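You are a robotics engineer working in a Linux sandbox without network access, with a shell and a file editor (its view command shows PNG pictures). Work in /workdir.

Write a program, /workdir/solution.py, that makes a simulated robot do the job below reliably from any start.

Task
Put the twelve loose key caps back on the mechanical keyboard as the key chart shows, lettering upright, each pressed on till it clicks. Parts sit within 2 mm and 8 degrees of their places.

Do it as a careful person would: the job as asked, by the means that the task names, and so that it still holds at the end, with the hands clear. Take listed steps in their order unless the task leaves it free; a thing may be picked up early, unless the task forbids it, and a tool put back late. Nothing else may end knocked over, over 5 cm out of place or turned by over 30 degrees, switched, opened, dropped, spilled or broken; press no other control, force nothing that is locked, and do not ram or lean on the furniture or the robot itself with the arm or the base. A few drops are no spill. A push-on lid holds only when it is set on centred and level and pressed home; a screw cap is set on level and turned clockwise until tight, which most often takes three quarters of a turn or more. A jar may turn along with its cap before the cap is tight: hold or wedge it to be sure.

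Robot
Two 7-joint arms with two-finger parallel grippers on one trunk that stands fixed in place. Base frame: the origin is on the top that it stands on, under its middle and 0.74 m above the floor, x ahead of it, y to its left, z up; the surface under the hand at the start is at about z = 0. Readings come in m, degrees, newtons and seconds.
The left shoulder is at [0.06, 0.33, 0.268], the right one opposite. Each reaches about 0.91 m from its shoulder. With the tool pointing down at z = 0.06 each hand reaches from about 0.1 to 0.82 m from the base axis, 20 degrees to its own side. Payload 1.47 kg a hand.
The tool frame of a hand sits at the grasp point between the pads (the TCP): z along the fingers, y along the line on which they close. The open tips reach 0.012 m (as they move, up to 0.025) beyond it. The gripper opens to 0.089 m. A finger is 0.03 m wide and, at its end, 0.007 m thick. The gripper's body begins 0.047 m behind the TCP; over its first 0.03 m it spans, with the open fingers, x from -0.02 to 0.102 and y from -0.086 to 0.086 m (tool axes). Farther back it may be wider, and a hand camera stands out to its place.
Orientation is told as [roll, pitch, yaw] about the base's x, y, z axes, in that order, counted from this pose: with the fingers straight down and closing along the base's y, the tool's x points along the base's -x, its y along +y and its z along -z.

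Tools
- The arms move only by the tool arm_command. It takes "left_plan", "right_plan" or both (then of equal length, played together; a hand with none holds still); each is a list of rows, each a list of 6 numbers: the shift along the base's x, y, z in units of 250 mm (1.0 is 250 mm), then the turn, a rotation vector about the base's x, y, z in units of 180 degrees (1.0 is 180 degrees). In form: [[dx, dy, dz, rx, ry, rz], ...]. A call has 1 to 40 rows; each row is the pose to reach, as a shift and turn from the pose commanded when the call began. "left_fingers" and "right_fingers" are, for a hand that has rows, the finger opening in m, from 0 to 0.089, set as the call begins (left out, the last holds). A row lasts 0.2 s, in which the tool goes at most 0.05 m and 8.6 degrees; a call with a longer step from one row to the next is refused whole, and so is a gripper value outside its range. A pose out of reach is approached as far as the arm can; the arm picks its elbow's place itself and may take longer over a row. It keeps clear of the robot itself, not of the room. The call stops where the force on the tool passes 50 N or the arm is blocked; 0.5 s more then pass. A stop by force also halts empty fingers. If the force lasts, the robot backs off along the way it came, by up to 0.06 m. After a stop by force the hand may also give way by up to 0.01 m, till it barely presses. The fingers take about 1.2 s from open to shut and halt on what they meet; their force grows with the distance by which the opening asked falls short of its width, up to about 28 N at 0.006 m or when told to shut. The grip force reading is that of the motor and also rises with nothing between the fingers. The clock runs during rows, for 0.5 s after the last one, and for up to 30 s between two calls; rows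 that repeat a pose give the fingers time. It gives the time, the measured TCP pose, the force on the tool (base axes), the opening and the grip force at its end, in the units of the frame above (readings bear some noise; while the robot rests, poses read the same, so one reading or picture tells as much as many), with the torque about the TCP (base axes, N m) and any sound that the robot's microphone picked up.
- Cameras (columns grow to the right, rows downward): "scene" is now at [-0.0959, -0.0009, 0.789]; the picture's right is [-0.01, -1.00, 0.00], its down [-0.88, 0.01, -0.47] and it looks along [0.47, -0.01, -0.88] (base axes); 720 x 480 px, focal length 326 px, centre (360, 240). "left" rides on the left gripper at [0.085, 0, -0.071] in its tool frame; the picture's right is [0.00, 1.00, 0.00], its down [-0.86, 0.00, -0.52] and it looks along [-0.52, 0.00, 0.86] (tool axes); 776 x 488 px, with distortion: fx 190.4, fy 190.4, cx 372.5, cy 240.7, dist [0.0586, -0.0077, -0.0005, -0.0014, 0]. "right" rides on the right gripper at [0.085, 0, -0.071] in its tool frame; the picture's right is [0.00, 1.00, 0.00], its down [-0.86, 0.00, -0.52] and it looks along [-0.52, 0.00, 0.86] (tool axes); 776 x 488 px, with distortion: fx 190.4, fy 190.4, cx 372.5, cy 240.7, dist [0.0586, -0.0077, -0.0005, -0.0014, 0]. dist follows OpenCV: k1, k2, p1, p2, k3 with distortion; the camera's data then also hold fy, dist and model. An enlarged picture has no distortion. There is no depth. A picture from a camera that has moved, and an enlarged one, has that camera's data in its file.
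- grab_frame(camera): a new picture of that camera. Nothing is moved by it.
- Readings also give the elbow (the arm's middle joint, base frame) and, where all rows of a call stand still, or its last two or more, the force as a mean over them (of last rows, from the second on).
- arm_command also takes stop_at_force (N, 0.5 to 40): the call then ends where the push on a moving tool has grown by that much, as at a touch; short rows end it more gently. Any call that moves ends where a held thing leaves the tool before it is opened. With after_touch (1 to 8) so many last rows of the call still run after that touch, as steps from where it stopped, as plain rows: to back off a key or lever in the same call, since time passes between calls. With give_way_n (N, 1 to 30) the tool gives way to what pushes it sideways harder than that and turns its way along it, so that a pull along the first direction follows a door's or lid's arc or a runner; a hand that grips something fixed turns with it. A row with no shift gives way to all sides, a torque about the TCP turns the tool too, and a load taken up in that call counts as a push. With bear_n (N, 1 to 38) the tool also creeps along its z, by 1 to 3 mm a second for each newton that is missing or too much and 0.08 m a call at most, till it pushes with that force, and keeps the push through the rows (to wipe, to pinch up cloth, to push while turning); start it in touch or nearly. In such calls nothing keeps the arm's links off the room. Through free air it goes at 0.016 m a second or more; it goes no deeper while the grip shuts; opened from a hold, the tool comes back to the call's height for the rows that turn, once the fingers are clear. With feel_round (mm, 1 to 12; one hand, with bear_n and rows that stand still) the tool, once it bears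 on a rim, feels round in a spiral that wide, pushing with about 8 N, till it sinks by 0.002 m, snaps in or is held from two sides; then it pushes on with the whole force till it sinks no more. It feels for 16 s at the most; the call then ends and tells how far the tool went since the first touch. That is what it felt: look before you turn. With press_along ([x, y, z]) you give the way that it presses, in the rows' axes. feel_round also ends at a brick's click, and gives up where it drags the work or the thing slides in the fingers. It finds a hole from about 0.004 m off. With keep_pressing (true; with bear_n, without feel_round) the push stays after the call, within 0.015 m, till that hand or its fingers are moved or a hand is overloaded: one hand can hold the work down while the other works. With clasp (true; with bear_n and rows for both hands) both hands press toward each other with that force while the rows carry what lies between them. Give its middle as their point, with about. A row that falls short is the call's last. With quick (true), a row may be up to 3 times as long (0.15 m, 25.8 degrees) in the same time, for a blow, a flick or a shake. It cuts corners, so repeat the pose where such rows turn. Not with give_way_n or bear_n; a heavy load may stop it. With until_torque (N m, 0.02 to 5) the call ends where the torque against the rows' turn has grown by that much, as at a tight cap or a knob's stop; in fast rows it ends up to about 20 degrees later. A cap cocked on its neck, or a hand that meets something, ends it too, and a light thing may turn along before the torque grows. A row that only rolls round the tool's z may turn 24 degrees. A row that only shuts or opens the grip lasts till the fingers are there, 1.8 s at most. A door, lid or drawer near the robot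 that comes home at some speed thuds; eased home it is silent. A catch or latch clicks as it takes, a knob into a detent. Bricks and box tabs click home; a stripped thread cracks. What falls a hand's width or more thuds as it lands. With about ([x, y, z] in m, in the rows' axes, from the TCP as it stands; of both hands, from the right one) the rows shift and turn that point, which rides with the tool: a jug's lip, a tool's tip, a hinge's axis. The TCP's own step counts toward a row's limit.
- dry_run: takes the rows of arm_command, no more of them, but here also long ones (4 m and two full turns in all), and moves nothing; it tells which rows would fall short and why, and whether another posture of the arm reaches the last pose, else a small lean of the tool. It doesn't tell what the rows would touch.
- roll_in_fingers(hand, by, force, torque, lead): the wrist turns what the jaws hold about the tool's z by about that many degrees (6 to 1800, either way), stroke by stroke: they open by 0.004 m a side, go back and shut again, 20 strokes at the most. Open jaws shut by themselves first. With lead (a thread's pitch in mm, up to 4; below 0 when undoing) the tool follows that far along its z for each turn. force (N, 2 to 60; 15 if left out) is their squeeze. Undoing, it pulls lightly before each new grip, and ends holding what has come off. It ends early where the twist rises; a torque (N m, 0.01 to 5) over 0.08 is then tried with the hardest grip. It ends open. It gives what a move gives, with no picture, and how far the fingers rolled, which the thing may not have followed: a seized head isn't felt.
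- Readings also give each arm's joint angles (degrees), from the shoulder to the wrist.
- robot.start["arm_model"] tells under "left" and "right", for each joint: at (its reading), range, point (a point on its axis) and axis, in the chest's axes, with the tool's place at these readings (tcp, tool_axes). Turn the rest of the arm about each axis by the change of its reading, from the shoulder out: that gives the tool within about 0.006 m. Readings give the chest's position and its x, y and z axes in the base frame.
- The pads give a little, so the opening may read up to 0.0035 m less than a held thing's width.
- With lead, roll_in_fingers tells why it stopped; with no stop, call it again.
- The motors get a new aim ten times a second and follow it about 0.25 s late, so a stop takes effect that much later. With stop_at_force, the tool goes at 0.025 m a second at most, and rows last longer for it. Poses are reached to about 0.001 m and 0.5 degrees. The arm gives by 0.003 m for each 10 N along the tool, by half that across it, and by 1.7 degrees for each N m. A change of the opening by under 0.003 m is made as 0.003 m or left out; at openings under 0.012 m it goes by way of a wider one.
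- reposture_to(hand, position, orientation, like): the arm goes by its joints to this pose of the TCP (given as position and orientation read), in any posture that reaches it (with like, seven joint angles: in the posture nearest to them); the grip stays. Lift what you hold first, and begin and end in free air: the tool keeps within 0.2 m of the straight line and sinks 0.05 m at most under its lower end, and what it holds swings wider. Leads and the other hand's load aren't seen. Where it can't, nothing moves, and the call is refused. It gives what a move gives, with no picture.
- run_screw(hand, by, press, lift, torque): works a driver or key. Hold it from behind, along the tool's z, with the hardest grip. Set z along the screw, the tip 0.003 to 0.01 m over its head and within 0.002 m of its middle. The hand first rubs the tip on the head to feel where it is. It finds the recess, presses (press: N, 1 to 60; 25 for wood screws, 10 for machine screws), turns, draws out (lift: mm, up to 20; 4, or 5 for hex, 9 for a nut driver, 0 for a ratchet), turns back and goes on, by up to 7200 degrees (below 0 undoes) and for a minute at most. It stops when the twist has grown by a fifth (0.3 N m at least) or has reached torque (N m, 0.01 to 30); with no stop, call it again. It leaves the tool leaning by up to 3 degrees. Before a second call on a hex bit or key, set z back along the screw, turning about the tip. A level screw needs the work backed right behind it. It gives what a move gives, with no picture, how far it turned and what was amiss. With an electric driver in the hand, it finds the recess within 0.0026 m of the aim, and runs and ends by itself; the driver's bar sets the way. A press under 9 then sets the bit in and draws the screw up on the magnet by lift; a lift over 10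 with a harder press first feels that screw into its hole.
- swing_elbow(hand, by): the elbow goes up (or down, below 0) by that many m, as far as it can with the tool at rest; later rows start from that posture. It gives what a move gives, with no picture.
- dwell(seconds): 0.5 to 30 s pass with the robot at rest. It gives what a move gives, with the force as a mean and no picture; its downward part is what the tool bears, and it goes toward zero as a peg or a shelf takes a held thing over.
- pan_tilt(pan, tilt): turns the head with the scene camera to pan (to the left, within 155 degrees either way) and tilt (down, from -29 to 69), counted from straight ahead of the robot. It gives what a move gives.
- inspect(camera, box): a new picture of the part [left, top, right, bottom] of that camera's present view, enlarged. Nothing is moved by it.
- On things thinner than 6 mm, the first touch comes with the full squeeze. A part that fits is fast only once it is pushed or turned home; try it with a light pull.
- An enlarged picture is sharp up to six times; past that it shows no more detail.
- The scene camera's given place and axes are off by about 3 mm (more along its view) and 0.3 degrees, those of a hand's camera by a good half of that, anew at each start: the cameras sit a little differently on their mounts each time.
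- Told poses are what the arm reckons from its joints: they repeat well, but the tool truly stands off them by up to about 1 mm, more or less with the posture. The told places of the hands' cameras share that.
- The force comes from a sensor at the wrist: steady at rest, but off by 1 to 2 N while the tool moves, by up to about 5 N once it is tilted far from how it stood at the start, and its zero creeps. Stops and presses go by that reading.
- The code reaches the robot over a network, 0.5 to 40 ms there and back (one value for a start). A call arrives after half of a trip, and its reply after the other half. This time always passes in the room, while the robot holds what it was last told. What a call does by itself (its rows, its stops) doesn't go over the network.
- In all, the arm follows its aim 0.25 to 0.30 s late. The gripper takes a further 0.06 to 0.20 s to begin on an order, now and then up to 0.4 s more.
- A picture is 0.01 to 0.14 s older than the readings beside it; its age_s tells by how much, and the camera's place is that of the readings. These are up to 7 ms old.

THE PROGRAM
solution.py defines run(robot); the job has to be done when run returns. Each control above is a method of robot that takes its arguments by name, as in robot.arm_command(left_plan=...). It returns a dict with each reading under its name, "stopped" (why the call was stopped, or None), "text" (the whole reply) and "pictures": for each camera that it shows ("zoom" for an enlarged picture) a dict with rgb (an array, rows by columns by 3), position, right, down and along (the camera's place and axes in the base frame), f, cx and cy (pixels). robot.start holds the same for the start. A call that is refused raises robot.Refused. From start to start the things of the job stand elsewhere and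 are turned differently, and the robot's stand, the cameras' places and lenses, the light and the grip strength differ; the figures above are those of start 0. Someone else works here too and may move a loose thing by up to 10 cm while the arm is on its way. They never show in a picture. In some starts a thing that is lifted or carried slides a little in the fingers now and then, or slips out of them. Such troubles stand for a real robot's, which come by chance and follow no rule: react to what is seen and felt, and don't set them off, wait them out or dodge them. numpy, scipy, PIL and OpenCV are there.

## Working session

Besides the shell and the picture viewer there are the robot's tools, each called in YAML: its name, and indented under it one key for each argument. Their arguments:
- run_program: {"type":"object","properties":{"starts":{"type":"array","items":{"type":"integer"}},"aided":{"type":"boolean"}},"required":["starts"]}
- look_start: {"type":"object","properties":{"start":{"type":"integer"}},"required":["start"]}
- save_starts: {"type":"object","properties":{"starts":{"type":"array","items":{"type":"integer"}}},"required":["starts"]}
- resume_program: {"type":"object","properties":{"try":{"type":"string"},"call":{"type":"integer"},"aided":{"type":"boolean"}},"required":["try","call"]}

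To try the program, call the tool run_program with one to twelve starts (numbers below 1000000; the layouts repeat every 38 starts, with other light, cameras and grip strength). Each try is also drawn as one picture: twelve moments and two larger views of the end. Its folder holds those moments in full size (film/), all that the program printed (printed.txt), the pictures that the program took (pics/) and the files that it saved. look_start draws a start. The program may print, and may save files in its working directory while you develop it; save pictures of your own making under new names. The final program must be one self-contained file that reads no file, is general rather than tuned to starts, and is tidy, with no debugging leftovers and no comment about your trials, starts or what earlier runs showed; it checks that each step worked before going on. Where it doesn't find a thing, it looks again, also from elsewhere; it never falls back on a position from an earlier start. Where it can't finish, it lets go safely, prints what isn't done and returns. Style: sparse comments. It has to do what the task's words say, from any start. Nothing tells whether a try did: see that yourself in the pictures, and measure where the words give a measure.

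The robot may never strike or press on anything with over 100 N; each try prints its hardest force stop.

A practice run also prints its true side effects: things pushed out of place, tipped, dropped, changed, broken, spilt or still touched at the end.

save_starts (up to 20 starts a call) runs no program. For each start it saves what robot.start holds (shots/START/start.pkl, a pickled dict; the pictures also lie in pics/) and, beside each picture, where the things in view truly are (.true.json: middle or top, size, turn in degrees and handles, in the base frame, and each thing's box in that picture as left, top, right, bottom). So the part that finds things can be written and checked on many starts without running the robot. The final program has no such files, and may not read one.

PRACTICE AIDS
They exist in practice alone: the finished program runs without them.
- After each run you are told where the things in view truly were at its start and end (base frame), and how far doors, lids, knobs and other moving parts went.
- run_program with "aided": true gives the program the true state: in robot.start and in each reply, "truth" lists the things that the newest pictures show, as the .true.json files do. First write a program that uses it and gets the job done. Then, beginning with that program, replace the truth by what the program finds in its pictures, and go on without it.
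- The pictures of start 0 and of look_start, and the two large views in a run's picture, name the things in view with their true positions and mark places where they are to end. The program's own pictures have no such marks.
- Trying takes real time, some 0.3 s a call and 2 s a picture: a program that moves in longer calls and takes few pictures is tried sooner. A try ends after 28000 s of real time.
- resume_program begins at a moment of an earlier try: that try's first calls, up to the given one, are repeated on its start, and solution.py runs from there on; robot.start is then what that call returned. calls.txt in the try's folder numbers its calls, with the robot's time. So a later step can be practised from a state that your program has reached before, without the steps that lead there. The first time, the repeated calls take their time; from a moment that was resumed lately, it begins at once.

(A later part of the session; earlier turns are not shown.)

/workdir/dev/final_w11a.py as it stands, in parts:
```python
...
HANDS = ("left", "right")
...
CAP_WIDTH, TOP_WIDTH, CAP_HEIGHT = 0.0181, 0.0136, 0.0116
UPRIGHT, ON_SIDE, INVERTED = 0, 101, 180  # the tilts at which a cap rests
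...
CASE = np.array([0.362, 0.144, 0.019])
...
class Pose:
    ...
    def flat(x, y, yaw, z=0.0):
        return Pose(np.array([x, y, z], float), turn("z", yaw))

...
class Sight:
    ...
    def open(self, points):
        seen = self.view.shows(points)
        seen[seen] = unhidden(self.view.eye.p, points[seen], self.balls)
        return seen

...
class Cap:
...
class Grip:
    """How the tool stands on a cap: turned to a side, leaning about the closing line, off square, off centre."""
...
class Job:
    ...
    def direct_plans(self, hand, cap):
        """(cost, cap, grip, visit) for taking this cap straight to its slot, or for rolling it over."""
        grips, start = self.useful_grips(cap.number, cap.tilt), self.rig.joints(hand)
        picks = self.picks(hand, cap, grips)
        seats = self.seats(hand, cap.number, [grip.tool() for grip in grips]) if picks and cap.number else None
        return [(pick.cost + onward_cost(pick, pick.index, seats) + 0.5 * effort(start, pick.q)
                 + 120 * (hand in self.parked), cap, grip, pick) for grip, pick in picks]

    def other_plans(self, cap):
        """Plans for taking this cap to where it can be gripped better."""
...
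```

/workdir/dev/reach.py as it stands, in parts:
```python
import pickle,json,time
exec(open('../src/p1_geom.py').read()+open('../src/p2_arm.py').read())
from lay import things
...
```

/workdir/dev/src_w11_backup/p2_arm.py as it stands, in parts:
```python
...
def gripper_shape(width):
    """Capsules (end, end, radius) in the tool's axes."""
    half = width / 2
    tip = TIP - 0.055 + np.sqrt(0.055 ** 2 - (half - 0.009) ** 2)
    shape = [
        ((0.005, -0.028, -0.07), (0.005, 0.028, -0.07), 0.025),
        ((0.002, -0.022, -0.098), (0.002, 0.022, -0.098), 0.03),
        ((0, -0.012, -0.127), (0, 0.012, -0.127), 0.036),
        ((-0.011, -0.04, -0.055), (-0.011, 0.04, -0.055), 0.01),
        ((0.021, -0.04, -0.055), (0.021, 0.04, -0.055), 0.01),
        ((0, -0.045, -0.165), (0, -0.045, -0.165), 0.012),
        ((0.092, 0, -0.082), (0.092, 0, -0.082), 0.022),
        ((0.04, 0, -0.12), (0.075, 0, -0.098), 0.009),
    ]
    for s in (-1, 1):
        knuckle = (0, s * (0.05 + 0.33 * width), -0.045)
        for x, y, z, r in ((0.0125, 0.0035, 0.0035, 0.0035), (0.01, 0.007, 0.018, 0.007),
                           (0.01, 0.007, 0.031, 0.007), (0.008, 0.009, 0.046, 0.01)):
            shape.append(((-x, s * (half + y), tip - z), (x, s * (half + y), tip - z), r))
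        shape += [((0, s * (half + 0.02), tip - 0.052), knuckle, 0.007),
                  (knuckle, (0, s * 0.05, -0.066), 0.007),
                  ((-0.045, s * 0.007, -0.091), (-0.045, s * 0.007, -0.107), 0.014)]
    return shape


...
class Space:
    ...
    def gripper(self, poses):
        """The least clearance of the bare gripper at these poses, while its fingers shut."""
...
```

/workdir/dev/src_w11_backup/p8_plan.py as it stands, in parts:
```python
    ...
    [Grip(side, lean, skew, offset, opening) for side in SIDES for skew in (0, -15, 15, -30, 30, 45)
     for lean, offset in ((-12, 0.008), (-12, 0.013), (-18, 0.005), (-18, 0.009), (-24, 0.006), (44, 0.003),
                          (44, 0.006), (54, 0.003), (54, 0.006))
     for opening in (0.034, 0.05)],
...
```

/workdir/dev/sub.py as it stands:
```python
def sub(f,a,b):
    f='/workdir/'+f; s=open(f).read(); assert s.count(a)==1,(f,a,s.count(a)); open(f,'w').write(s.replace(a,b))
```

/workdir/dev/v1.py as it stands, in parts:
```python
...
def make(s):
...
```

```bash
cd /workdir && sed -n 330,660p src/p9_job.py; cat dev/v9.py
```

```text
            plans = [plan for cap in caps for hand in HANDS for plan in self.direct_plans(hand, cap) if plan[0] < 700]
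            while caps and not plans:
                plans = self.other_plans(cap := caps.pop(0))
                if cap.score < 1 and all(plan[0] > AWKWARD * (1 + self.rounds) for plan in plans):
                    return self.look_over(cap)
                cap.tries += 0 if plans else MOST_TRIES // 3
            if plans:
                return self.pick(*min(plans, key=lambda plan: plan[0])[1:])
        return self.search()

    # -- picking up and putting down

    def examine(self, hand, cap):
        """Finds out from just above what lies there, and how; false if nothing does."""
        def legible(reading):
            return reading and (reading.score > 0.88 and reading.lead > 0.02
                                or reading.score > 0.8 and reading.number == cap.number)

        view = self.rig.look_at(hand, cap.pose.world(TOP))
        reading = read_cap(view, cap.pose, 0.009)
        if not legible(reading):
            outline = self.outline(view, cap, 0.022)
            note("  outline", outline.tilt, round(float(outline.score), 2), ((outline.pose.p - cap.pose.p) * 1000).round(1), round(outline.pose.yaw))
            if outline.score < LIKELY:
                return False
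            reading = read_cap(view, outline.pose, 0.004)
            if not legible(reading):
                cap.pose, cap.number, cap.tilt, cap.score, reading = outline.pose, None, outline.tilt, 1, None
        if reading:
            note("  examine", f"{reading.number} {reading.score:.3f} {reading.lead:.3f} "
                 f"{((reading.pose.p - cap.pose.p) * 1000).round(1)} {wrap(reading.pose.yaw - cap.pose.yaw):.1f}")
            self.identify(cap, reading, 1)
        self.caps = [other for other in self.caps if other is cap or norm(other.pose.p - cap.pose.p) > 0.014]
        return True

    def pick(self, cap, grip, visit):
        """Takes the cap if it lies as planned; otherwise it stays, to be planned for anew."""
        rig, hand, expected = self.rig, visit.hand, (cap.number, cap.tilt)
        note(f"F{cap.number}", cap.tilt, cap.pose.p, round(cap.pose.yaw), *vars(grip).values(), hand, visit.q.round(), round(visit.cost))
        cap.tries += 1
        self.open_to(hand, grip.opening)
        self.approach(visit)
        self.calibrate(hand)
        located, cap.located = cap.located, False
        if not self.examine(hand, cap) and not located:
            self.look_over(cap)
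            return
        at = cap.pose * grip.tool()
        if ((cap.number, cap.tilt) != expected or not at.near(visit.goal, 0.008, 10)
                or self.space(hand, grip.opening, but=cap).gripper([at])[0] < -0.002):
            return
        number = cap.number
        cap.doubt()
        self.grasp(hand, at, -at.R[:, 2])
        if grip.flips:
            pose = FLIPS[grip.lean].tool().inverse()
        else:
            pose = rig.pose(hand).inverse() * (cap.pose * Pose.flat(0, 0, grip.skew))
        hold = Hold(hand, number, pose, cap.tries)
        if number and (seen := self.look_in_hand(hold)):
            hold.pose, hold.square = seen, abs(seen.R[1, 1]) > 0.99 and seen.R[2, 2] < -0.99
        self.caps.remove(cap)
        self.lift(hold, standing_off(at))

    def grasp(self, hand, at, outward):
        rig, near = self.rig, at.shifted(0.02 * outward)
        self.check(rig.move(hand, near, step=0.012))
        self.check(rig.settle(hand, near, 0.0005))
        touched = rig.shift(hand, at.p - near.p, step=0.004, stop_at_force=6)
        if touched and norm(rig.pose(hand).p - at.p) > 0.0025:
            raise Trouble(touched)
        if not touched:
            self.check(rig.settle(hand, at, 0.0005))
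        rig.grip(hand, 0)
        self.check(rig.state["stopped"])
        note("  gripped", rig.width(hand), rig.state[hand + "_grasp_force"], ((rig.pose(hand).p - at.p) * 1000).round(1), bool(touched))
        if not EMPTY < rig.width(hand) < 0.027:
            raise Trouble("no cap is between the fingers")

    def lift(self, hold, goal):
        """Lifts what the fingers hold, unless it is fast."""
        stopped = self.rig.move(hold.hand, goal, step=0.005, stop_at_force=8)
        if not stopped or "left the tool" in stopped:
            self.held = hold
        self.check(stopped)

    def fish(self):
        """Takes a stray cap off the keyboard, or presses it home if it stands on its own stem."""
        room, foot = self.room, self.stray
        grips = fishing_grips(foot, self.seated)
        variety = np.random.default_rng().uniform(0, 100 * self.fished, len(grips))
        self.stray, self.fished = None, self.fished + 1
        poses = [(room.keyboard * tool).shifted(UP * 0.02) for _, _, tool in grips]
        options = [visit for hand in HANDS
                   for visit in visits(hand, self.space(hand, 0.038), poses, rise=0.025, thorough=len(poses) < 30)]
        for visit in options:
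            visit.cost += grips[visit.index][0] + variety[visit.index]
        if not options:
            raise Trouble("a cap on the keyboard is out of reach")
        visit = self.nearest(options)
        hand, (_, opening, tool) = visit.hand, grips[visit.index]
        note("fish", foot, hand, opening, tool.world(UP * TIP), rotvec(tool.R @ TOOL_DOWN).round(), round(grips[visit.index][0]), round(visit.cost))
        self.open_to(hand, opening)
        self.approach(visit)
        number = int(nearest_slots(foot[None])[0][0])
        self.look_at_row(hand, number)
        if self.fished % 2 and number not in self.seated and self.on_slot(hand, number):
            return self.press_home(hand, number)
        self.grasp(hand, room.keyboard * tool, UP)
        side = Pose(tool.p, tool.R @ TOOL_DOWN).yaw
        self.lift(Hold(hand, None, tool.inverse() * Pose(foot, turn("z", side))), visit.above)

    def look_in_hand(self, hold):
        """How the cap sits in the fingers, by its legend; None if that doesn't show."""
        tool = self.rig.pose(hold.hand)
        guess = tool * hold.pose
        reading = read_cap(self.rig.look_at(hold.hand, guess.world(TOP)), guess, 0.007)
        note("  in hand", *([reading.number, round(reading.score, 3), "p", (tool.local(reading.pose.p) * 1000).round(1),
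             "r", rotvec(tool.R.T @ reading.pose.R @ hold.pose.R.T).round(1)[2]] if reading else []), "w", self.rig.width(hold.hand))
        if reading is None or reading.score < 0.8 or reading.number != hold.number:
            return None
        return tool.inverse() * reading.pose

    def put_down(self):
        rig, hold, hand = self.rig, self.held, self.held.hand
        visit, place = self.resting_place(hold)
        self.approach(visit)
        self.check(rig.move(hand, visit.goal.shifted(UP * 0.02), step=0.012))
        self.let_go(visit.goal.shifted(-UP * 0.008))
        note("  put down", place.p, place.yaw, ((rig.pose(hand).p - visit.goal.p) * 1000).round(1))
        self.caps.append(Cap(place, hold.number, 0.7, UPRIGHT if hold.number else None, hold.tries))
        self.check(rig.move(hand, visit.above, step=0.01))

    def let_go(self, lowest):
        """Lowers the held cap till it has twice been felt to rest, and opens the fingers."""
        for _ in range(2):
            self.rig.move(self.held.hand, lowest, step=0.0015, stop_at_force=3)
        self.rig.grip(self.held.hand, OPEN)
        self.held = None

    def resting_place(self, hold):
        """A free place on the desk from which the held cap can go straight to its slot, or be rolled over."""
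        rig, room, hand = self.rig, self.room, hold.hand
        points = room.cells()[::6, ::6].reshape(-1, 3)
        free = room.on_desk(points, 0.08) & (room.to_things(points) > 0.05) & (norm(points) > 0.15)
        for other, distance in ([(cap.pose.p, 0.05) for cap in self.caps]
                                + [(arm.shoulder * [1, 1, 0], 0.2) for arm in rig.arms.values()]):
            free &= norm(points - other) > distance
        points = points[free]
        goal = slot_pose(room.keyboard, hold.number).p if hold.number else room.keyboard.p
        points = points[np.argsort(norm(points - rig.pose(hand).p) + 0.7 * norm(points - goal))]
        tools = [grip.tool() for grip in self.useful_grips(hold.number, ON_SIDE)]
        seats = {taker: hold.number and self.seats(taker, hold.number, tools) for taker in HANDS}
        for batch in np.array_split(points[:160], 20):
            places = [Pose.flat(*point[:2], yaw) for point in batch[::2] for yaw in range(0, 360, 30)]
            puts = visits(hand, self.space(hand, OPEN), [place * hold.pose.inverse() for place in places],
                          rise=STAND_OFF, thorough=hold.pose.R[2, 2] > -0.9)
            takes, onward = [place * tool for place in places for tool in tools], np.full(len(places), np.inf)
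            for taker in HANDS:
                for pick in visits(taker, self.space(taker, OPEN), takes):
                    index, grip = divmod(pick.index, len(tools))
                    cost = pick.cost + onward_cost(pick, grip, seats[taker]) + 100 * (taker != hand)
                    onward[index] = min(onward[index], cost)
            costs = [put.cost + effort(rig.joints(hand), put.q) + onward[put.index] for put in puts]
            if costs and np.isfinite(min(costs)):
                put = puts[np.argmin(costs)]
                return put, places[put.index]
        raise Trouble("no free place to put a cap down")

    # -- seating

    def carry(self):
        """Takes the held cap to its slot, or to where it can be gripped better."""
        hold = self.held
        if hold.square and (seats := self.seats(hold.hand, hold.number, [hold.pose.inverse()])):
            self.approach(self.nearest(seats))
            hold.square = False
            self.seat()
        else:
            self.put_down()

    def look_at_row(self, hand, number):
        """Refines the keyboard's pose by the stems round this slot; true if its own stem is among them."""
        rig, room = self.rig, self.room
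        for _ in range(3):
            stem = slot_pose(room.keyboard, number).p
            below = np.r_[rig.camera(hand).eye.p[:2], SLIDER_Z]
            view = rig.look_at(hand, [stem + 0.2 * (stem - below), below + 0.3 * (below - stem)])
            fit = fit_row(view, room.keyboard, set(NUMBERS) - self.seated)
            if fit is None:
                break
            note("  row", sorted(map(int, fit[1])), ((slot_pose(fit[0], number).p - stem) * 1000).round(1), round(fit[0].p[2] * 1000, 1), round(fit[0].yaw, 2))
            room.keyboard, numbers = fit
            if norm(slot_pose(room.keyboard, number).p - stem) < 0.0015:
                return number in numbers
        return False

    def seat(self):
        """Sets the held cap on its stem; it stays in the hand if it has slid or finds no stem."""
        rig, hold, hand = self.rig, self.held, self.held.hand
        offset = hold.pose.inverse().p[0]
        rubbed = sum(side * offset > -0.004 for side in self.neighbours(hold.number))
        for nudge in NUDGES:
            if not self.look_at_row(hand, hold.number):
                raise Trouble(f"the stem for F{hold.number} does not show")
            slot = slot_pose(self.room.keyboard, hold.number)
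            home = slot.shifted(slot.R @ nudge) * hold.pose.inverse()
            self.check(rig.move(hand, home.shifted(UP * 0.02), step=0.012))
            self.check(rig.settle(hand, home.shifted(UP * 0.02), 0.0005))
            seen = self.look_in_hand(hold)
            steady = seen is not None and seen.near(hold.pose, 0.0008, 3)
            note("  seat", hold.number, "nb", self.neighbours(hold.number), "rubbed", rubbed, "nudge", nudge[:2] * 1000, steady)
            clicked, height = self.push(hand, home, 7 + 9 * rubbed, 30) if steady else (False, np.inf)
            if clicked or -0.004 < height < ON_STEM:
                rig.grip(hand, RELEASE)
                self.held = None
                self.check(rig.move(hand, home.shifted(UP * STAND_OFF), step=0.01))
                return self.confirm(hand, hold.number) if clicked else self.press_home(hand, hold.number)
            self.check(rig.move(hand, home.shifted(UP * STAND_OFF), step=0.006, stop_at_force=5))
            if not steady:
                break

    def push(self, hand, home, probe, most):
        """Presses down in small steps till it clicks; gives whether it did, and the height left over home."""
        rig = self.rig
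        start = home.shifted(UP * 0.009)
        self.check(rig.shift(hand, start.p - rig.pose(hand).p, step=0.004, stop_at_force=5))
        self.check(rig.settle(hand, start, 0.0003))
        zero, clicked = rig.force(hand), False
        for _ in range(24):
            force, off = rig.force(hand) - zero, rig.pose(hand).p - home.p
            note("    ", clicked, (off * 1000).round(1), force.round(1), rig.width(hand))
            if clicked or force[2] > (probe if off[2] > ON_STEM else most) or off[2] < -0.004:
                break
            aside = 0.0001 * force if force[2] > 2 else -0.6 * off
            wedged = force[2] > 7 and norm(force[:2]) > 3.5 and off[2] > 0.0015
            stopped = rig.shift(hand, np.r_[aside[:2], 0.001 if wedged else -0.0015], step=0.001, rest=1)
            clicked = "snap" in str(rig.state.get("heard"))
            if stopped:
                break
        rig.move(hand, rig.pose(hand), step=0.003)
        return clicked, off[2]

    def on_slot(self, hand, number, degrees=6):
        """Whether this cap stands upright on its stem, home or not."""
        slot = slot_pose(self.room.keyboard, number).shifted(UP * 0.001)
        reading = read_cap(self.rig.look_at(hand, slot.world(TOP)), slot, 0.005)
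        note("  on slot", reading and f"{reading.number} {reading.score:.3f} {(slot.local(reading.pose.p) * 1000).round(1)} {wrap(reading.pose.yaw - slot.yaw):.1f}")
        return reading is not None and reading.number == number and reading.pose.near(slot, 0.0035, degrees)

    def confirm(self, hand, number):
        if not self.on_slot(hand, number, 8):
            raise Trouble(f"F{number} is not on its stem")
        self.seated.add(number)
        self.caps = [cap for cap in self.caps if cap.number != number]

    def press_home(self, hand, number):
        """Presses a cap that stands on its stem with an edge of the shut fingertips."""
        rig = self.rig
        turns = [turn("z", side) @ TOOL_DOWN @ turn("y", lean) for side in (0, 180) for lean in (10, -10)]
        tools = [Pose(TOP - R @ [-0.0145 * np.sign(R[2, 0]), 0, TIP - 0.0007], R) for R in turns]
        options = self.seats(hand, number, tools)
        if not options or not self.on_slot(hand, number):
            raise Trouble(f"F{number} cannot be pressed home")
        visit = self.nearest(options)
        rig.grip(hand, 0)
        self.approach(visit)
        clicked, height = self.push(hand, slot_pose(self.room.keyboard, number) * tools[visit.index], 12, 41)
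        self.check(rig.move(hand, visit.above, step=0.01))
        rig.grip(hand, OPEN)
        if not clicked and height > 0.001:
            raise Trouble(f"F{number} does not click")
        self.confirm(hand, number)

    # -- the whole job

    def step(self):
        if self.unaccounted() <= 0:
            self.stray = None
        if self.room.desk is None:
            self.begin()
        elif self.held:
            self.carry()
        elif self.stale:
            self.survey()
        elif self.stray is not None and self.unaccounted() > sum(map(self.likely, self.caps)):
            self.fish()
        else:
            self.fetch()

    def attempt(self, action, *arguments):
        """Runs an action; after trouble the hand backs off and the desk is due to be surveyed."""
        self.visit = None
        try:
            action(*arguments)
            return True
        except (Trouble, self.rig.robot.Refused) as trouble:
            print(trouble)
            if isinstance(trouble, Slip):
                self.dismissed, self.lookouts, self.rounds, self.fished = [], [], 0, 0
            elif self.visit:
                self.barred.append(self.visit)
        self.stale = True
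        self.back_off()
        return False

    def finish(self):
        if self.held and not self.attempt(self.put_down) and self.held:
            hand = self.held.hand
            self.let_go(self.rig.pose(hand).shifted(-UP * self.rig.pose(hand).p[2]))
            self.back_off()
        for hand in HANDS:
            self.attempt(self.park, hand)
        missing = ", ".join(f"F{number}" for number in NUMBERS if number not in self.seated)
        print(f"Not done: {missing} not on the keyboard." if missing else "All twelve caps are on.")

    def run(self):
        troubles = 0
        for _ in range(MOST_STEPS):
            if len(self.seated) == len(NUMBERS) or troubles > MOST_TROUBLES or self.rounds > MOST_ROUNDS:
                break
            troubles += not self.attempt(self.step)
        self.finish()


def run(robot):
    Job(robot).run()
# offline: which caps of all layouts are awkward, with estimates off by up to 5 mm
exec(open('/workdir/dev/v1.py').read().split("if __name__")[0])
rng=np.random.default_rng(0)
for s in map(int,sys.argv[1:]):
    job=make(s); seen=[]; job.approach=lambda v: seen.append(v)
    for cap in job.caps:
        p=cap.pose.p[:2].copy(); d=min(norm(p-[.06,.33]),norm(p-[.06,-.33]),norm(p)+.01)
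        if d>.14: continue
        t=time.time(); plans=job.other_plans(cap); t=time.time()-t
        c,_,g,v=min(plans,key=lambda x:x[0]) if plans else (9999,0,Grip(0),None)
        if c<250: continue
        seen.clear(); h=job.look_from_above(cap.pose.p)
        sh=None
        if h:
            vv=seen[0]; eye=vv.above*job.rig.mounts[h]; patch=cap.pose.p+grid(span(.012,.012),span(.012,.012),.006)
            sh=(unblocked(eye.p,patch,job.room)&unhidden(eye.p,patch,job.rig.balls({h:vv.q,OTHER[h]:job.parking(OTHER[h])}))).mean().round(2),norm(eye.p-cap.pose.p).round(2)
        print(s,p,round(d*1000),round(c),v and v.hand[0],(g.side,g.lean,g.skew,g.offset,g.opening),v and round(v.cost),'look',h,sh,'t %.1f'%t,flush=True)
```

```bash
cd /workdir && grep -n "^TIP\|^CASE\|^KEY_TOP\|^GRIP_HEIGHT\|^PAD\|^CAP_\|TIP =\|GRIP_HEIGHT" src/p1_geom.py; ls -d runs/*267*; d=$(ls -d runs/*_start267 | tail -1); grep -n -i -B6 -A10 "force" $d/printed.txt | head -80; cat dev/v1.py | head -50
```

```text
16:TIP = 0.025  # fingertips beyond the TCP at a cap's width
17:PAD = 0.03
22:CAP_WIDTH, TOP_WIDTH, CAP_HEIGHT = 0.0181, 0.0136, 0.0116
24:GRIP_HEIGHT = 0.0055  # fingertips above the rim
28:CASE = np.array([0.362, 0.144, 0.019])
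29:KEY_TOP, STEM_TOP, SLIDER_Z, SEAT_Z = 0.036, 0.029, 0.025, 0.0242
runs/067_start267
runs/068_start267
runs/069_start267
runs/070_start267
1-t: 244.1
2-left_position: [0.3213, 0.3303, 0.5745]
3-left_orientation: [0.0, -0.1, -179.9]
4:left_force: [0.0, 0.6, -0.1]
5-left_ft_torque: [-0.1, -0.01, -0.01]
6-left_width: 0.03
7:left_grasp_force: 0.1
8-left_joint angles: [0.4, -19.9, -0.3, 74.8, -0.1, 125.2, 0.2]
9-left_elbow: [0.0098, 0.3312, 0.5612]
10-right_position: [0.13, 0.0445, 0.0347]
11-right_orientation: [0.2, -0.1, -111.9]
12:right_force: [-0.3, -0.2, -0.1]
13-right_ft_torque: [0.03, -0.05, -0.01]
14-right_width: 0.03
15:right_grasp_force: 0.0
16-right_joint angles: [73.4, 6.2, 5.8, 147.4, -1.8, 26.6, 12.7]
17-right_elbow: [0.0789, -0.248, 0.5539]
18-right joints allow a turn about the tool's z of: [160.0, -190.0]
19-chest position: [0.0001, 0.0, 0.2681]
20-chest axes: [[1.0, 0.0, 0.0], [0.0, 1.0, 0.0], [0.0, 0.0, 1.0]]
21-head pan, tilt: [0.1, 62.0]
22-stops so far: 1, the hardest at 50 N
23:stopped in row 5 (right hand): the force on the tool changed by as much as was asked; th
# offline: plan the picks of all caps near the robot's body in all layouts
exec(open('/workdir/dev/load.py').read())
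os.chdir('/workdir/dev'); from lay import things
class Fake:
    def __init__(s,st): s.start=st
def make(s):
    job=Job(Fake(pickle.load(open(f'/workdir/shots/{s}/start.pkl','rb')))); T=things(s); room=job.room
    ch=[t for t in T if t['name']=='key chart']; kb=[t for t in T if t['name']=='mechanical keyboard']
    if kb: room.keyboard=Pose.flat(*kb[0]['centre'][:2],-90)
    else: room.keyboard=Pose.flat(*json.load(open('/workdir/dev/kb.json')).get(str(s),(.28,-.4)),-90)
    if ch: room.chart=Pose.flat(*ch[0]['centre'][:2],ch[0]['yaw'])
    k=room.keyboard.p; room.desk=np.array([[k[0]-.365,k[1]-.58],[k[0]+.45,1.14]])
    room.clutter=np.maximum(box_distance(room.cells(),[k[0]-.12,k[1]+.52,-1],[k[0]+.4,k[1]+1,1]),0)
    job.parked=set(HANDS)
    for h in HANDS: job.rig.state[h+'_joint angles']=list(PARK*job.rig.arms[h].sign); job.rig.state[h+'_width']=.03
    job.caps=[Cap(Pose.flat(*t["centre"][:2],t["yaw"]),None,1,0,99) for t in T if t['name']=='key cap']
    return job
if __name__=='__main__':
  for s in map(int,sys.argv[1:]):
    job=make(s)
    for cap in job.caps:
        p=cap.pose.p[:2]; d=min(norm(p-[.06,.33]),norm(p-[.06,-.33]),norm(p)+.01)
        if d>.112: continue
        cap.number=6; cap.tries=0; t=time.time()
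        try: _,g,v=job.choose() or (_ for _ in ()).throw(Trouble("none"))
        except Trouble as e: print(s,p,e); cap.number=None; cap.tries=99; continue
        cap.number=None; cap.tries=99; t1=time.time()
        sp=job.space(v.hand,g.opening,planned=False); r=sp.route(job.rig.joints(v.hand),v.q)
        print(s,p,round(d*1000),v.hand[0],(g.side,g.lean,g.skew,g.offset,g.opening),v.q.round().astype(int),round(v.cost),'route',r and len(r),'t %.1f %.1f'%(t1-t,time.time()-t1),flush=True)
```

```bash
cd /workdir && cat src/p1_geom.py src/p3_rig.py
```

```text
"""Puts the twelve loose F-row key caps back on the keyboard."""
import functools
import itertools
from dataclasses import dataclass

import cv2
import numpy as np
from scipy import ndimage
from scipy.optimize import least_squares
from scipy.spatial.transform import Rotation

HANDS = ("left", "right")
OTHER = {"left": "right", "right": "left"}
UP = np.array([0.0, 0.0, 1.0])
TOOL_DOWN = np.diag([-1.0, 1.0, -1.0])
TIP = 0.025  # fingertips beyond the TCP at a cap's width
PAD = 0.03

# Cap axes: x along the lettering, y toward its top, z up, origin in the middle of the rim.
NUMBERS = range(1, 13)
PRINT_KEY = 13  # stands close enough to F12 to count as its neighbour
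CAP_WIDTH, TOP_WIDTH, CAP_HEIGHT = 0.0181, 0.0136, 0.0116
UPRIGHT, ON_SIDE, INVERTED = 0, 101, 180  # the tilts at which a cap rests
GRIP_HEIGHT = 0.0055  # fingertips above the rim

# Keyboard axes: x along the rows, y toward the F row, origin under its middle.
PITCH = 0.01905
CASE = np.array([0.362, 0.144, 0.019])
KEY_TOP, STEM_TOP, SLIDER_Z, SEAT_Z = 0.036, 0.029, 0.025, 0.0242
ROW_Y = 0.0541
SLOT_X = (np.array([2.5, 3.5, 4.5, 5.5, 7, 8, 9, 10, 11.5, 12.5, 13.5, 14.5]) - 9.125) * PITCH
CHART = np.array([0.42, 0.143, 0.179])
CHART_LEAN = 0.035  # how far its top edge stands behind the middle of its foot


class Trouble(Exception):
    """A step did not work out."""


class Slip(Trouble):
    """The held cap left the fingers."""


def turn(axis, degrees):
    return Rotation.from_euler(axis, degrees, degrees=True).as_matrix()


def rotvec(R):
    return Rotation.from_matrix(R).as_rotvec(degrees=True)


def angle(R):
    return np.degrees(np.arccos(np.clip((np.trace(R, axis1=-2, axis2=-1) - 1) / 2, -1, 1)))


def wrap(degrees):
    return (degrees + 180) % 360 - 180


def group(number):
    """Which block of the F row a key belongs to."""
    return min((number - 1) // 4, 2)


def norm(v):
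    return np.linalg.norm(v, axis=-1)


@dataclass(eq=False)
class Pose:
    p: np.ndarray
    R: np.ndarray

    @staticmethod
    def flat(x, y, yaw, z=0.0):
        return Pose(np.array([x, y, z], float), turn("z", yaw))

    def __mul__(self, other):
        return Pose(self.p + self.R @ other.p, self.R @ other.R)

    def inverse(self):
        return Pose(-self.R.T @ self.p, self.R.T)

    def world(self, points):
        return np.asarray(points) @ self.R.T + self.p

    def local(self, points):
        return (np.asarray(points) - self.p) @ self.R

    def shifted(self, by):
        return Pose(self.p + by, self.R)

    def near(self, other, distance, degrees):
        return norm(self.p - other.p) < distance and angle(self.R @ other.R.T) < degrees

    @property
    def yaw(self):
        return np.degrees(np.arctan2(self.R[1, 0], self.R[0, 0]))


def box_distance(points, low, high):
    d = np.maximum(np.asarray(low) - points, points - np.asarray(high))
    return norm(np.maximum(d, 0)) + np.minimum(d.max(-1), 0)


def capsule_distance(points, a, b, radius):
    """Distances (..., points, capsules) from points to the capsules' skins."""
    d = b - a
    length2 = np.maximum((d * d).sum(-1), 1e-9)[..., None, :]
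    along = points @ np.swapaxes(d, -1, -2) - (a * d).sum(-1)[..., None, :]
    t = np.clip(along / length2, 0, 1)
    far2 = (points ** 2).sum(-1)[..., None] - 2 * points @ np.swapaxes(a, -1, -2) + (a * a).sum(-1)[..., None, :]
    return np.sqrt(np.maximum(far2 + t * (t * length2 - 2 * along), 0)) - radius


# ---------------------------------------------------------------- the robot's controls

class View:
    """A picture together with its camera."""

    def __init__(self, picture):
        self.rgb = np.ascontiguousarray(picture["rgb"], np.uint8)
        R = Rotation.from_matrix(np.c_[picture["right"], picture["down"], picture["along"]]).as_matrix()
        self.eye = Pose(np.array(picture["position"], float), R)
        self.focal = np.array([picture["f"], picture.get("fy", picture["f"])])
        self.centre = np.array([picture["cx"], picture["cy"]]) - 0.5
        self.lens = picture.get("dist", np.zeros(5))
        self.size = np.array(self.rgb.shape[1::-1])

    def project(self, points):
        local = self.eye.local(points)
        x, y = np.moveaxis(local[..., :2] / np.maximum(local[..., 2:], 1e-4), -1, 0)
        k1, k2, p1, p2, _ = self.lens
        r2 = np.minimum(x * x + y * y, 5.5)
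        bend = 1 + k1 * r2 + k2 * r2 * r2
        bent = np.stack([x * (bend + 2 * p1 * y) + p2 * (r2 + 2 * x * x),
                         y * (bend + 2 * p2 * x) + p1 * (r2 + 2 * y * y)], -1)
        return np.where(local[..., 2:] > 1e-3, bent * self.focal + self.centre, -1e4)

    def shows(self, points, border=2):
        pixels = self.project(points)
        return ((pixels >= border) & (pixels <= self.size - 1 - border)).all(-1)

    def sample(self, points, image=None):
        """The picture's values at a grid of points."""
        pixels = np.clip(self.project(points), -1e4, 1e4).astype(np.float32)
        return cv2.remap(self.rgb if image is None else image, pixels[..., 0], pixels[..., 1], cv2.INTER_LINEAR,
                         borderMode=cv2.BORDER_REPLICATE)

    def gray(self):
        return self.rgb.mean(2, dtype=np.float32)

    def shade(self, points):
        pixels = np.moveaxis(self.project(points)[..., ::-1], -1, 0)
        return ndimage.map_coordinates(self.gray, pixels, float, order=1, mode="nearest")

    def grain(self, points):
        """The width of a pixel at these points."""
        return self.eye.local(points)[..., 2] / self.focal[0]


class Rig:
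    """The robot's controls, in terms of poses."""

    def __init__(self, robot):
        self.robot, self.state = robot, robot.start
        chest = np.array(robot.start["chest position"])
        self.arms = {hand: Arm(robot.start["arm_model"][hand], chest) for hand in HANDS}
        self.aim = {hand: self.pose(hand) for hand in HANDS}
        self.plain = {name: View(picture) for name, picture in robot.start["pictures"].items()}
        self.mounts = {hand: self.pose(hand).inverse() * self.plain[hand].eye for hand in HANDS}

    def pose(self, hand):
        R = Rotation.from_euler("xyz", self.state[hand + "_orientation"], degrees=True).as_matrix()
        return Pose(np.array(self.state[hand + "_position"], float), R @ TOOL_DOWN)

    def joints(self, hand):
        return np.array(self.state[hand + "_joint angles"], float)

    def width(self, hand):
        return self.state[hand + "_width"]

    def force(self, hand):
        return np.array(self.state[hand + "_force"], float)

    def body(self, other, q):
        """Capsules of the mast and of the other arm in this posture."""
        a, b, radius, _ = self.arms[other].capsules(q, self.width(other))
        return [np.r_[x, y] for x, y in zip((a[0], b[0], radius), stack(MAST_SHAPE + HEAD_SHAPE))]

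    def balls(self, postures=None):
        """The whole robot as balls, as it stands or with the arms in these postures: middles and radii."""
        a, b, radius = stack(MAST_SHAPE)
        middles, owner = balls_along(a, b, radius)
        parts = [(middles, radius[owner])]
        for hand in HANDS:
            q = postures[hand] if postures else self.joints(hand)
            middles, radius, _ = self.arms[hand].balls(q, self.width(hand))
            parts.append((middles[0], radius))
        return [np.concatenate(column) for column in zip(*parts)]

    def move(self, hand, goal, step=0.03, rest=0, fingers=None, **options):
        """Moves the tool in a straight line; tells why it stopped short, if it did."""
        aim = self.aim[hand]
        shift, swing = goal.p - aim.p, rotvec(goal.R @ aim.R.T)
        count = int(np.clip(np.ceil(max(norm(shift) / step, norm(swing) / 7)), 1, 40 - rest))
        rows = np.minimum(np.arange(1, count + rest + 1) / count, 1)[:, None] * np.r_[shift / 0.25, swing / 180]
        if fingers is not None:
            options[hand + "_fingers"] = fingers
        self.state = self.robot.arm_command(**{hand + "_plan": rows.tolist()}, **options)
        stopped, missed = self.state["stopped"], norm(self.pose(hand).p - goal.p)
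        if not stopped and missed > 0.002 and "out of reach" in self.state["text"]:
            stopped = f"the {hand} hand does not reach"
        self.aim[hand] = self.pose(hand) if stopped else goal
        return stopped or (f"the {hand} hand falls short" if missed > 0.022 else None)

    def reaches(self, hand, goal):
        aim = self.aim[hand]
        row = np.r_[(goal.p - aim.p) / 0.25, rotvec(goal.R @ aim.R.T) / 180]
        return "would fall short" not in self.robot.dry_run(**{hand + "_plan": [row.tolist()]})["text"]

    def shift(self, hand, by, **options):
        return self.move(hand, self.aim[hand].shifted(by), **options)

    def grip(self, hand, width):
        self.move(hand, self.aim[hand], rest=2 + int(abs(width - self.width(hand)) / 0.013), fingers=width)

    def settle(self, hand, goal, within=0.0002):
        """Takes out what is left of the tool's error after a move."""
        for _ in range(3):
            now, aim = self.pose(hand), self.aim[hand]
            if now.near(goal, within, 0.6):
                break
            corrected = Pose(aim.p + goal.p - now.p, goal.R @ now.R.T @ aim.R)
            if norm(corrected.p - goal.p) > 0.004:
                return f"the {hand} hand does not get there"
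            if stopped := self.move(hand, corrected, rest=1):
                return stopped
        return None

    def reposture(self, hand, q, goal=None, splits=2):
        """Moves the arm by its joints, in halves where the whole move is refused."""
        goal = goal or self.arms[hand].tool(q)
        orientation = Rotation.from_matrix(goal.R @ TOOL_DOWN).as_euler("xyz", degrees=True)
        try:
            self.state = self.robot.reposture_to(hand=hand, position=goal.p.tolist(),
                                                 orientation=orientation.tolist(), like=q.tolist())
        except self.robot.Refused:
            if not splits:
                return f"the {hand} arm finds no way"
            return (self.reposture(hand, (self.joints(hand) + q) / 2, None, splits - 1)
                    or self.reposture(hand, q, goal, splits - 1))
        self.aim[hand] = self.pose(hand) if self.state["stopped"] else goal
        return self.state["stopped"]

    def turn_head(self, pan, tilt):
        self.state = self.robot.pan_tilt(pan=float(pan), tilt=float(tilt))
        self.plain["scene"] = self.look("scene")

    def camera(self, name):
        """The plain view's camera as it stands now."""
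        if name in HANDS:
            self.plain[name].eye = self.pose(name) * self.mounts[name]
        return self.plain[name]

    def placed(self, name, view):
        if name in HANDS:
            view.eye.p = self.pose(name).world(self.mounts[name].p)
        return view

    def look(self, name):
        return self.placed(name, View(self.robot.grab_frame(camera=name)["pictures"][name]))

    def look_at(self, name, points):
        """An enlarged picture that holds these points."""
        camera = self.camera(name)
        pixels = camera.project(np.reshape(points, (-1, 3)))
        low, high = pixels.min(0), pixels.max(0)
        half = camera.size / 2 * np.clip(((high - low + 8) / camera.size).max(), 1 / 6, 1)
        middle = np.clip((low + high) / 2, half, camera.size - half)
        box = np.rint(np.r_[middle - half, middle + half]).astype(int).tolist()
        return self.placed(name, View(self.robot.inspect(camera=name, box=box)["pictures"]["zoom"]))
```

```bash
cd /workdir && sh build.sh >/dev/null; (python3 dev/v9.py 0 5 12 30 34 35 > /tmp/v9_before.txt 2>&1); 
python3 - <<'E'
exec(open('dev/sub.py').read())
sub('src/p2_arm.py', """        for x, y, z, r in ((0.0125, 0.0035, 0.0035, 0.0035), (0.01, 0.007, 0.018, 0.007),
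                           (0.01, 0.007, 0.031, 0.007), (0.008, 0.009, 0.046, 0.01)):""",
"""        for x, y, z, r in ((0.0125, 0.0035, 0.0035, 0.0035), (0.0125, 0.008, 0.01, 0.0035),
                           (0.0125, 0.0105, 0.016, 0.0035), (0.01, 0.007, 0.018, 0.007),
                           (0.01, 0.007, 0.031, 0.007), (0.008, 0.009, 0.046, 0.01)):""")
sub('src/p9_job.py', "but=cap).gripper([at])[0] < -0.002):", "but=cap).gripper([at])[0] < -0.001):")
E
sh build.sh >/dev/null; python3 dev/v9.py 0 5 12 30 34 35 > /tmp/v9_after.txt 2>&1; cat /tmp/v9_before.txt; echo; cat /tmp/v9_after.txt; cat dev/load.py
```

```text
0 [0.151 0.257] 117 300 r (0, 24, 0, 0, 0.034) 166 look right (np.float64(1.0), np.float64(0.32)) t 0.5
0 [ 0.126 -0.268] 91 374 l (90, -24, -30, 0, 0.034) 106 look left (np.float64(1.0), np.float64(0.34)) t 0.6
0 [-0.054  0.267] 130 293 l (90, -12, 15, 0, 0.034) 108 look left (np.float64(1.0), np.float64(0.32)) t 1.1
5 [-0.009  0.245] 109 275 r (90, -24, 0, 0, 0.034) 137 look left (np.float64(1.0), np.float64(0.33)) t 1.0
5 [0.04  0.255] 78 590 r (0, -34, -15, 0.003, 0.034) 272 look right (np.float64(0.89), np.float64(0.36)) t 0.9
12 [ 0.105 -0.255] 87 294 l (0, 44, 0, 0, 0.034) 93 look left (np.float64(1.0), np.float64(0.34)) t 0.4
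12 [-0.032  0.274] 108 456 l (180, -34, -15, 0.003, 0.034) 138 look left (np.float64(1.0), np.float64(0.33)) t 1.5
30 [ 0.152 -0.337] 92 561 l (0, -24, 30, 0, 0.05) 207 look left (np.float64(1.0), np.float64(0.33)) t 0.9
34 [ 0.048 -0.402] 73 380 r (0, 62, 0, 0, 0.034) 135 look right (np.float64(0.78), np.float64(0.37)) t 0.2
35 [ 0.041 -0.404] 76 371 r (270, 62, 0, 0, 0.034) 124 look right (np.float64(0.78), np.float64(0.36)) t 0.2

0 [0.151 0.257] 117 300 r (0, 24, 0, 0, 0.034) 166 look right (np.float64(1.0), np.float64(0.32)) t 0.6
0 [ 0.126 -0.268] 91 374 l (90, -24, -30, 0, 0.034) 106 look left (np.float64(1.0), np.float64(0.34)) t 0.5
0 [-0.054  0.267] 130 293 l (90, -12, 15, 0, 0.034) 108 look left (np.float64(1.0), np.float64(0.32)) t 1.5
5 [-0.009  0.245] 109 275 r (90, -24, 0, 0, 0.034) 137 look left (np.float64(1.0), np.float64(0.33)) t 1.2
5 [0.04  0.255] 78 594 r (0, -34, -15, 0.003, 0.034) 276 look right (np.float64(0.89), np.float64(0.36)) t 1.1
12 [ 0.105 -0.255] 87 294 l (0, 44, 0, 0, 0.034) 93 look left (np.float64(1.0), np.float64(0.34)) t 0.5
12 [-0.032  0.274] 108 458 l (180, -34, -15, 0.003, 0.034) 140 look left (np.float64(1.0), np.float64(0.33)) t 1.7
30 [ 0.152 -0.337] 92 561 l (0, -24, 30, 0, 0.05) 207 look left (np.float64(1.0), np.float64(0.33)) t 1.1
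34 [ 0.048 -0.402] 73 380 r (0, 62, 0, 0, 0.034) 135 look right (np.float64(0.78), np.float64(0.37)) t 0.2
35 [ 0.041 -0.404] 76 371 r (270, 62, 0, 0, 0.034) 124 look right (np.float64(0.78), np.float64(0.36)) t 0.2
import pickle,glob,json,sys,os,zlib
sys.path.insert(0,'/workdir/dev')
exec(''.join(open(p).read() for p in sorted(glob.glob('/workdir/src/p?_*.py'))))
_h=open('/workdir/dev/harness.py').read()
exec(_h[_h.index('def freeze'):_h.index('KEEP_RGB = [')])
import time
from mont import mont
np.set_printoptions(precision=4,suppress=True,linewidth=200)
def note(*a): pass
def views(run):
    out=[]
    for e in pickle.load(open(glob.glob(f'/workdir/runs/{run}*/log.pkl')[0],'rb')):
        v=View.__new__(View); v.rgb=e['rgb']; v.eye=Pose(*e['eye']); v.focal=e['focal']; v.centre=e['centre']; v.lens=e['lens']; v.size=np.array(v.rgb.shape[1::-1])
        v.tag=e['tag']; v.hand=e['hand']; v.tool=e['tool'] and Pose(*e['tool']); v.width=e['width']; out.append(v)
    return out
def save(name,im): cv2.imwrite(name,im[...,::-1] if im.ndim==3 else im)
def pic(run,n,kind='zoom'):
    base=glob.glob(f'/workdir/runs/{run}*/pics/{n:03d}_{kind}.png')[0]
    d=json.load(open(base[:-3]+'json')); d['rgb']=cv2.imread(base)[...,::-1]
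    return View(d)
def records(run,name):
    f=open(glob.glob(f'/workdir/runs/{run}/{name}.pkl')[0],'rb'); out=[]
    try:
        while True: out.append(thaw(pickle.loads(zlib.decompress(pickle.load(f))),{}))
    except EOFError: return out
_files={}
def fill(run,v):
    import at
    if run not in _files:
        calls,files=at.pics(run); _files[run]=dict(zip([int(c[0]) for c in calls][::-1],files[::-1]))
    v.file=_files[run][v.call]; v.rgb=np.ascontiguousarray(cv2.imread(v.file)[...,::-1]); return v
```

```bash
cd /workdir && cat > dev/v11.py <<'E'
# offline: caps right beside the keyboard
exec(open('/workdir/dev/v1.py').read().split("if __name__")[0])
rng=np.random.default_rng(1)
for s in map(int,sys.argv[1:]):
    job=make(s); k=job.room.keyboard
    for i in range(14):
        gap=rng.choice([0.0,0.002,0.005,0.01,0.018]); yaw=rng.uniform(0,360); side=rng.choice([-1,1])
        ext=CAP_WIDTH/2*(abs(np.cos(np.radians(yaw)))+abs(np.sin(np.radians(yaw))))
        pose=k*Pose.flat(rng.uniform(-.17,.17),side*(CASE[1]/2+gap+ext),yaw)
        cap=Cap(pose,6,1,UPRIGHT,0); job.caps=[cap]
        d=[p for h in HANDS for p in job.direct_plans(h,cap) if p[0]<700]
        plans=d or job.other_plans(cap)
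        c,_,g,v=min(plans,key=lambda x:x[0]) if plans else (9999,0,Grip(0),None)
        print(s,gap,round(yaw)%90,side,'direct' if d else 'other',round(c),(g.side,g.lean,g.skew,g.offset,g.opening),flush=True)
E
python3 dev/v11.py 1 2 3
```

```text
1 0.005 72 1 other 9999 (0, 0, 0, 0, 0.03)
1 0.018 22 1 other 178 (0, -12, -15, 0, 0.034)
1 0.002 57 1 other 283 (270, 0, 30, -0.005, 0.034)
1 0.0 1 -1 other 365 (180, 0, 0, 0.01, 0.034)
1 0.018 14 -1 other 120 (0, -12, 0, 0, 0.034)
1 0.0 48 -1 other 9999 (0, 0, 0, 0, 0.03)
1 0.018 4 -1 direct 322 (180, 0, 0, -0.0, 0.03)
1 0.0 85 -1 other 608 (270, 0, 15, 0.01, 0.034)
1 0.01 81 1 other 140 (180, 0, 15, 0, 0.034)
1 0.018 58 -1 other 273 (0, -34, 0, 0, 0.034)
1 0.005 42 1 other 284 (90, 0, -30, -0.005, 0.034)
1 0.005 41 1 other 283 (270, 0, -30, -0.005, 0.034)
1 0.005 10 -1 other 373 (90, 0, 0, -0.01, 0.034)
1 0.002 51 -1 other 565 (0, 0, 30, -0.01, 0.034)
2 0.002 4 1 other 285 (180, 0, 0, 0.01, 0.034)
2 0.005 4 1 other 193 (90, 0, 0, 0.005, 0.034)
2 0.0 25 -1 other 343 (180, 0, -15, 0.01, 0.034)
2 0.01 69 1 other 133 (180, 0, 15, 0, 0.034)
2 0.002 29 -1 other 282 (90, 0, -30, 0.005, 0.034)
2 0.01 46 1 other 231 (90, 12, 30, 0, 0.034)
2 0.01 3 -1 other 98 (270, 0, 0, 0, 0.03)
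2 0.002 31 1 other 279 (0, 0, -30, 0.005, 0.034)
2 0.005 50 -1 other 284 (0, 0, 30, -0.005, 0.034)
2 0.018 54 1 direct 261 (0, 0, 0, 0.0, 0.03)
2 0.002 62 1 other 282 (90, 0, 30, 0.005, 0.034)
2 0.018 62 -1 direct 384 (0, 0, 0, 0.0, 0.03)
2 0.018 49 1 other 72 (270, 0, 0, 0, 0.03)
2 0.002 7 -1 other 292 (0, 0, 0, -0.01, 0.034)
3 0.018 23 1 other 60 (270, 0, 0, 0, 0.03)
3 0.005 45 -1 other 9999 (0, 0, 0, 0, 0.03)
3 0.0 64 1 other 341 (180, 0, 15, 0.01, 0.034)
3 0.005 4 -1 other 387 (180, 0, 0, -0.005, 0.034)
3 0.01 48 -1 other 323 (90, -12, -30, -0.004, 0.034)
3 0.0 55 1 other 374 (0, 0, 30, 0.01, 0.034)
3 0.018 48 1 direct 297 (0, 0, 0, 0.0, 0.03)
3 0.002 16 -1 other 533 (90, 0, -30, -0.01, 0.034)
3 0.01 88 1 direct 279 (180, 0, 0, -0.0, 0.03)
3 0.002 3 -1 other 362 (0, 0, 0, 0.01, 0.034)
3 0.0 46 1 other 583 (0, 44, 45, 0, 0.034)
3 0.0 59 -1 other 643 (0, 0, 30, -0.005, 0.034)
3 0.002 32 1 other 282 (0, 0, -30, 0.005, 0.034)
3 0.005 71 -1 other 994 (90, 0, 15, -0.005, 0.034)
```

```bash
cd /workdir && sed -i 's/print(s,gap,round(yaw)%90,side,/print(s,pose.p[:2].round(3),"chart %.3f"%job.room.to_chart(pose.p) if job.room.chart else "",gap,round(yaw)%90,side,/' dev/v11.py && python3 dev/v11.py 1 2 3 | grep 9999; cp src/p2_arm.py /tmp/p2_new.py; cp dev/src_w11_backup/p2_arm.py src/p2_arm.py; echo old; python3 dev/v11.py 1 2 3 | grep "9999\| [6-9][0-9][0-9] ("; cp /tmp/p2_new.py src/p2_arm.py
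```

```text
1 [0.318 0.071] chart 0.022 0.005 72 1 other 9999 (0, 0, 0, 0, 0.03)
1 [ 0.145 -0.017] chart 0.190 0.0 48 -1 other 9999 (0, 0, 0, 0, 0.03)
3 [ 0.19  -0.338]  0.005 45 -1 other 9999 (0, 0, 0, 0, 0.03)
old
1 [0.318 0.071] chart 0.022 0.005 72 1 other 9999 (0, 0, 0, 0, 0.03)
1 [ 0.145 -0.017] chart 0.190 0.0 48 -1 other 9999 (0, 0, 0, 0, 0.03)
1 [ 0.148 -0.213] chart 0.203 0.0 85 -1 other 608 (270, 0, 15, 0.01, 0.034)
3 [ 0.196 -0.385]  0.0 59 -1 other 642 (0, 0, 30, -0.005, 0.034)
3 [ 0.192 -0.355]  0.005 71 -1 other 651 (90, 0, 30, -0.005, 0.034)
```

```bash
cd /workdir && python3 - <<'E'
exec(open('dev/sub.py').read())
sub('src/p8_plan.py', """(44, 0.003),
                          (44, 0.006), (54, 0.003), (54, 0.006))""", """(44, 0.003),
                          (44, 0.006), (54, 0.003), (54, 0.006), (0, -0.012), (0, 0.012))""")
E
time python3 dev/v11.py 1 2 3 | grep "9999\| [6-9][0-9][0-9] ("
```

```text
1 [0.318 0.071] chart 0.022 0.005 72 1 other 9999 (0, 0, 0, 0, 0.03)
1 [ 0.145 -0.017] chart 0.190 0.0 48 -1 other 9999 (0, 0, 0, 0, 0.03)
1 [ 0.148 -0.213] chart 0.203 0.0 85 -1 other 608 (270, 0, 15, 0.01, 0.034)
3 [ 0.19  -0.338]  0.005 45 -1 other 9999 (0, 0, 0, 0, 0.03)
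3 [ 0.196 -0.385]  0.0 59 -1 other 643 (0, 0, 30, -0.005, 0.034)
3 [ 0.192 -0.355]  0.005 71 -1 other 994 (90, 0, 15, -0.005, 0.034)
real	0m21.149s
user	0m18.861s
sys	0m1.935s
```

```bash
cd /workdir && cp dev/src_w11_backup/p8_plan.py src/p8_plan.py && diff -r src dev/src_w11_backup; sh build.sh final; python3 dev/lint.py; awk 'length>120' solution.py | wc -l; wc -l solution.py; grep -n "note(\|open(\|truth\|pickle" solution.py; md5sum solution.py; cp solution.py dev/final_w12a.py
```

```text
diff -r src/p2_arm.py dev/src_w11_backup/p2_arm.py
57,58c57
<         for x, y, z, r in ((0.0125, 0.0035, 0.0035, 0.0035), (0.0125, 0.008, 0.01, 0.0035),
<                            (0.0125, 0.0105, 0.016, 0.0035), (0.01, 0.007, 0.018, 0.007),
---
>         for x, y, z, r in ((0.0125, 0.0035, 0.0035, 0.0035), (0.01, 0.007, 0.018, 0.007),
diff -r src/p9_job.py dev/src_w11_backup/p9_job.py
379c379
<                 or self.space(hand, grip.opening, but=cap).gripper([at])[0] < -0.001):
---
>                 or self.space(hand, grip.opening, but=cap).gripper([at])[0] < -0.002):
1959 lines
unused def __mul__
undefined set()
0
1959 solution.py
860:    def open(self, points):
879:        return points[self.open(points) & unblocked(self.view.eye.p, points, room) & room.on_desk(points)]
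939:    seen = [sight.open(points) & unblocked(sight.view.eye.p, points, room) for sight in sights]
90904d2c1a3ce891a7bbe2c7de4220fd  solution.py
```

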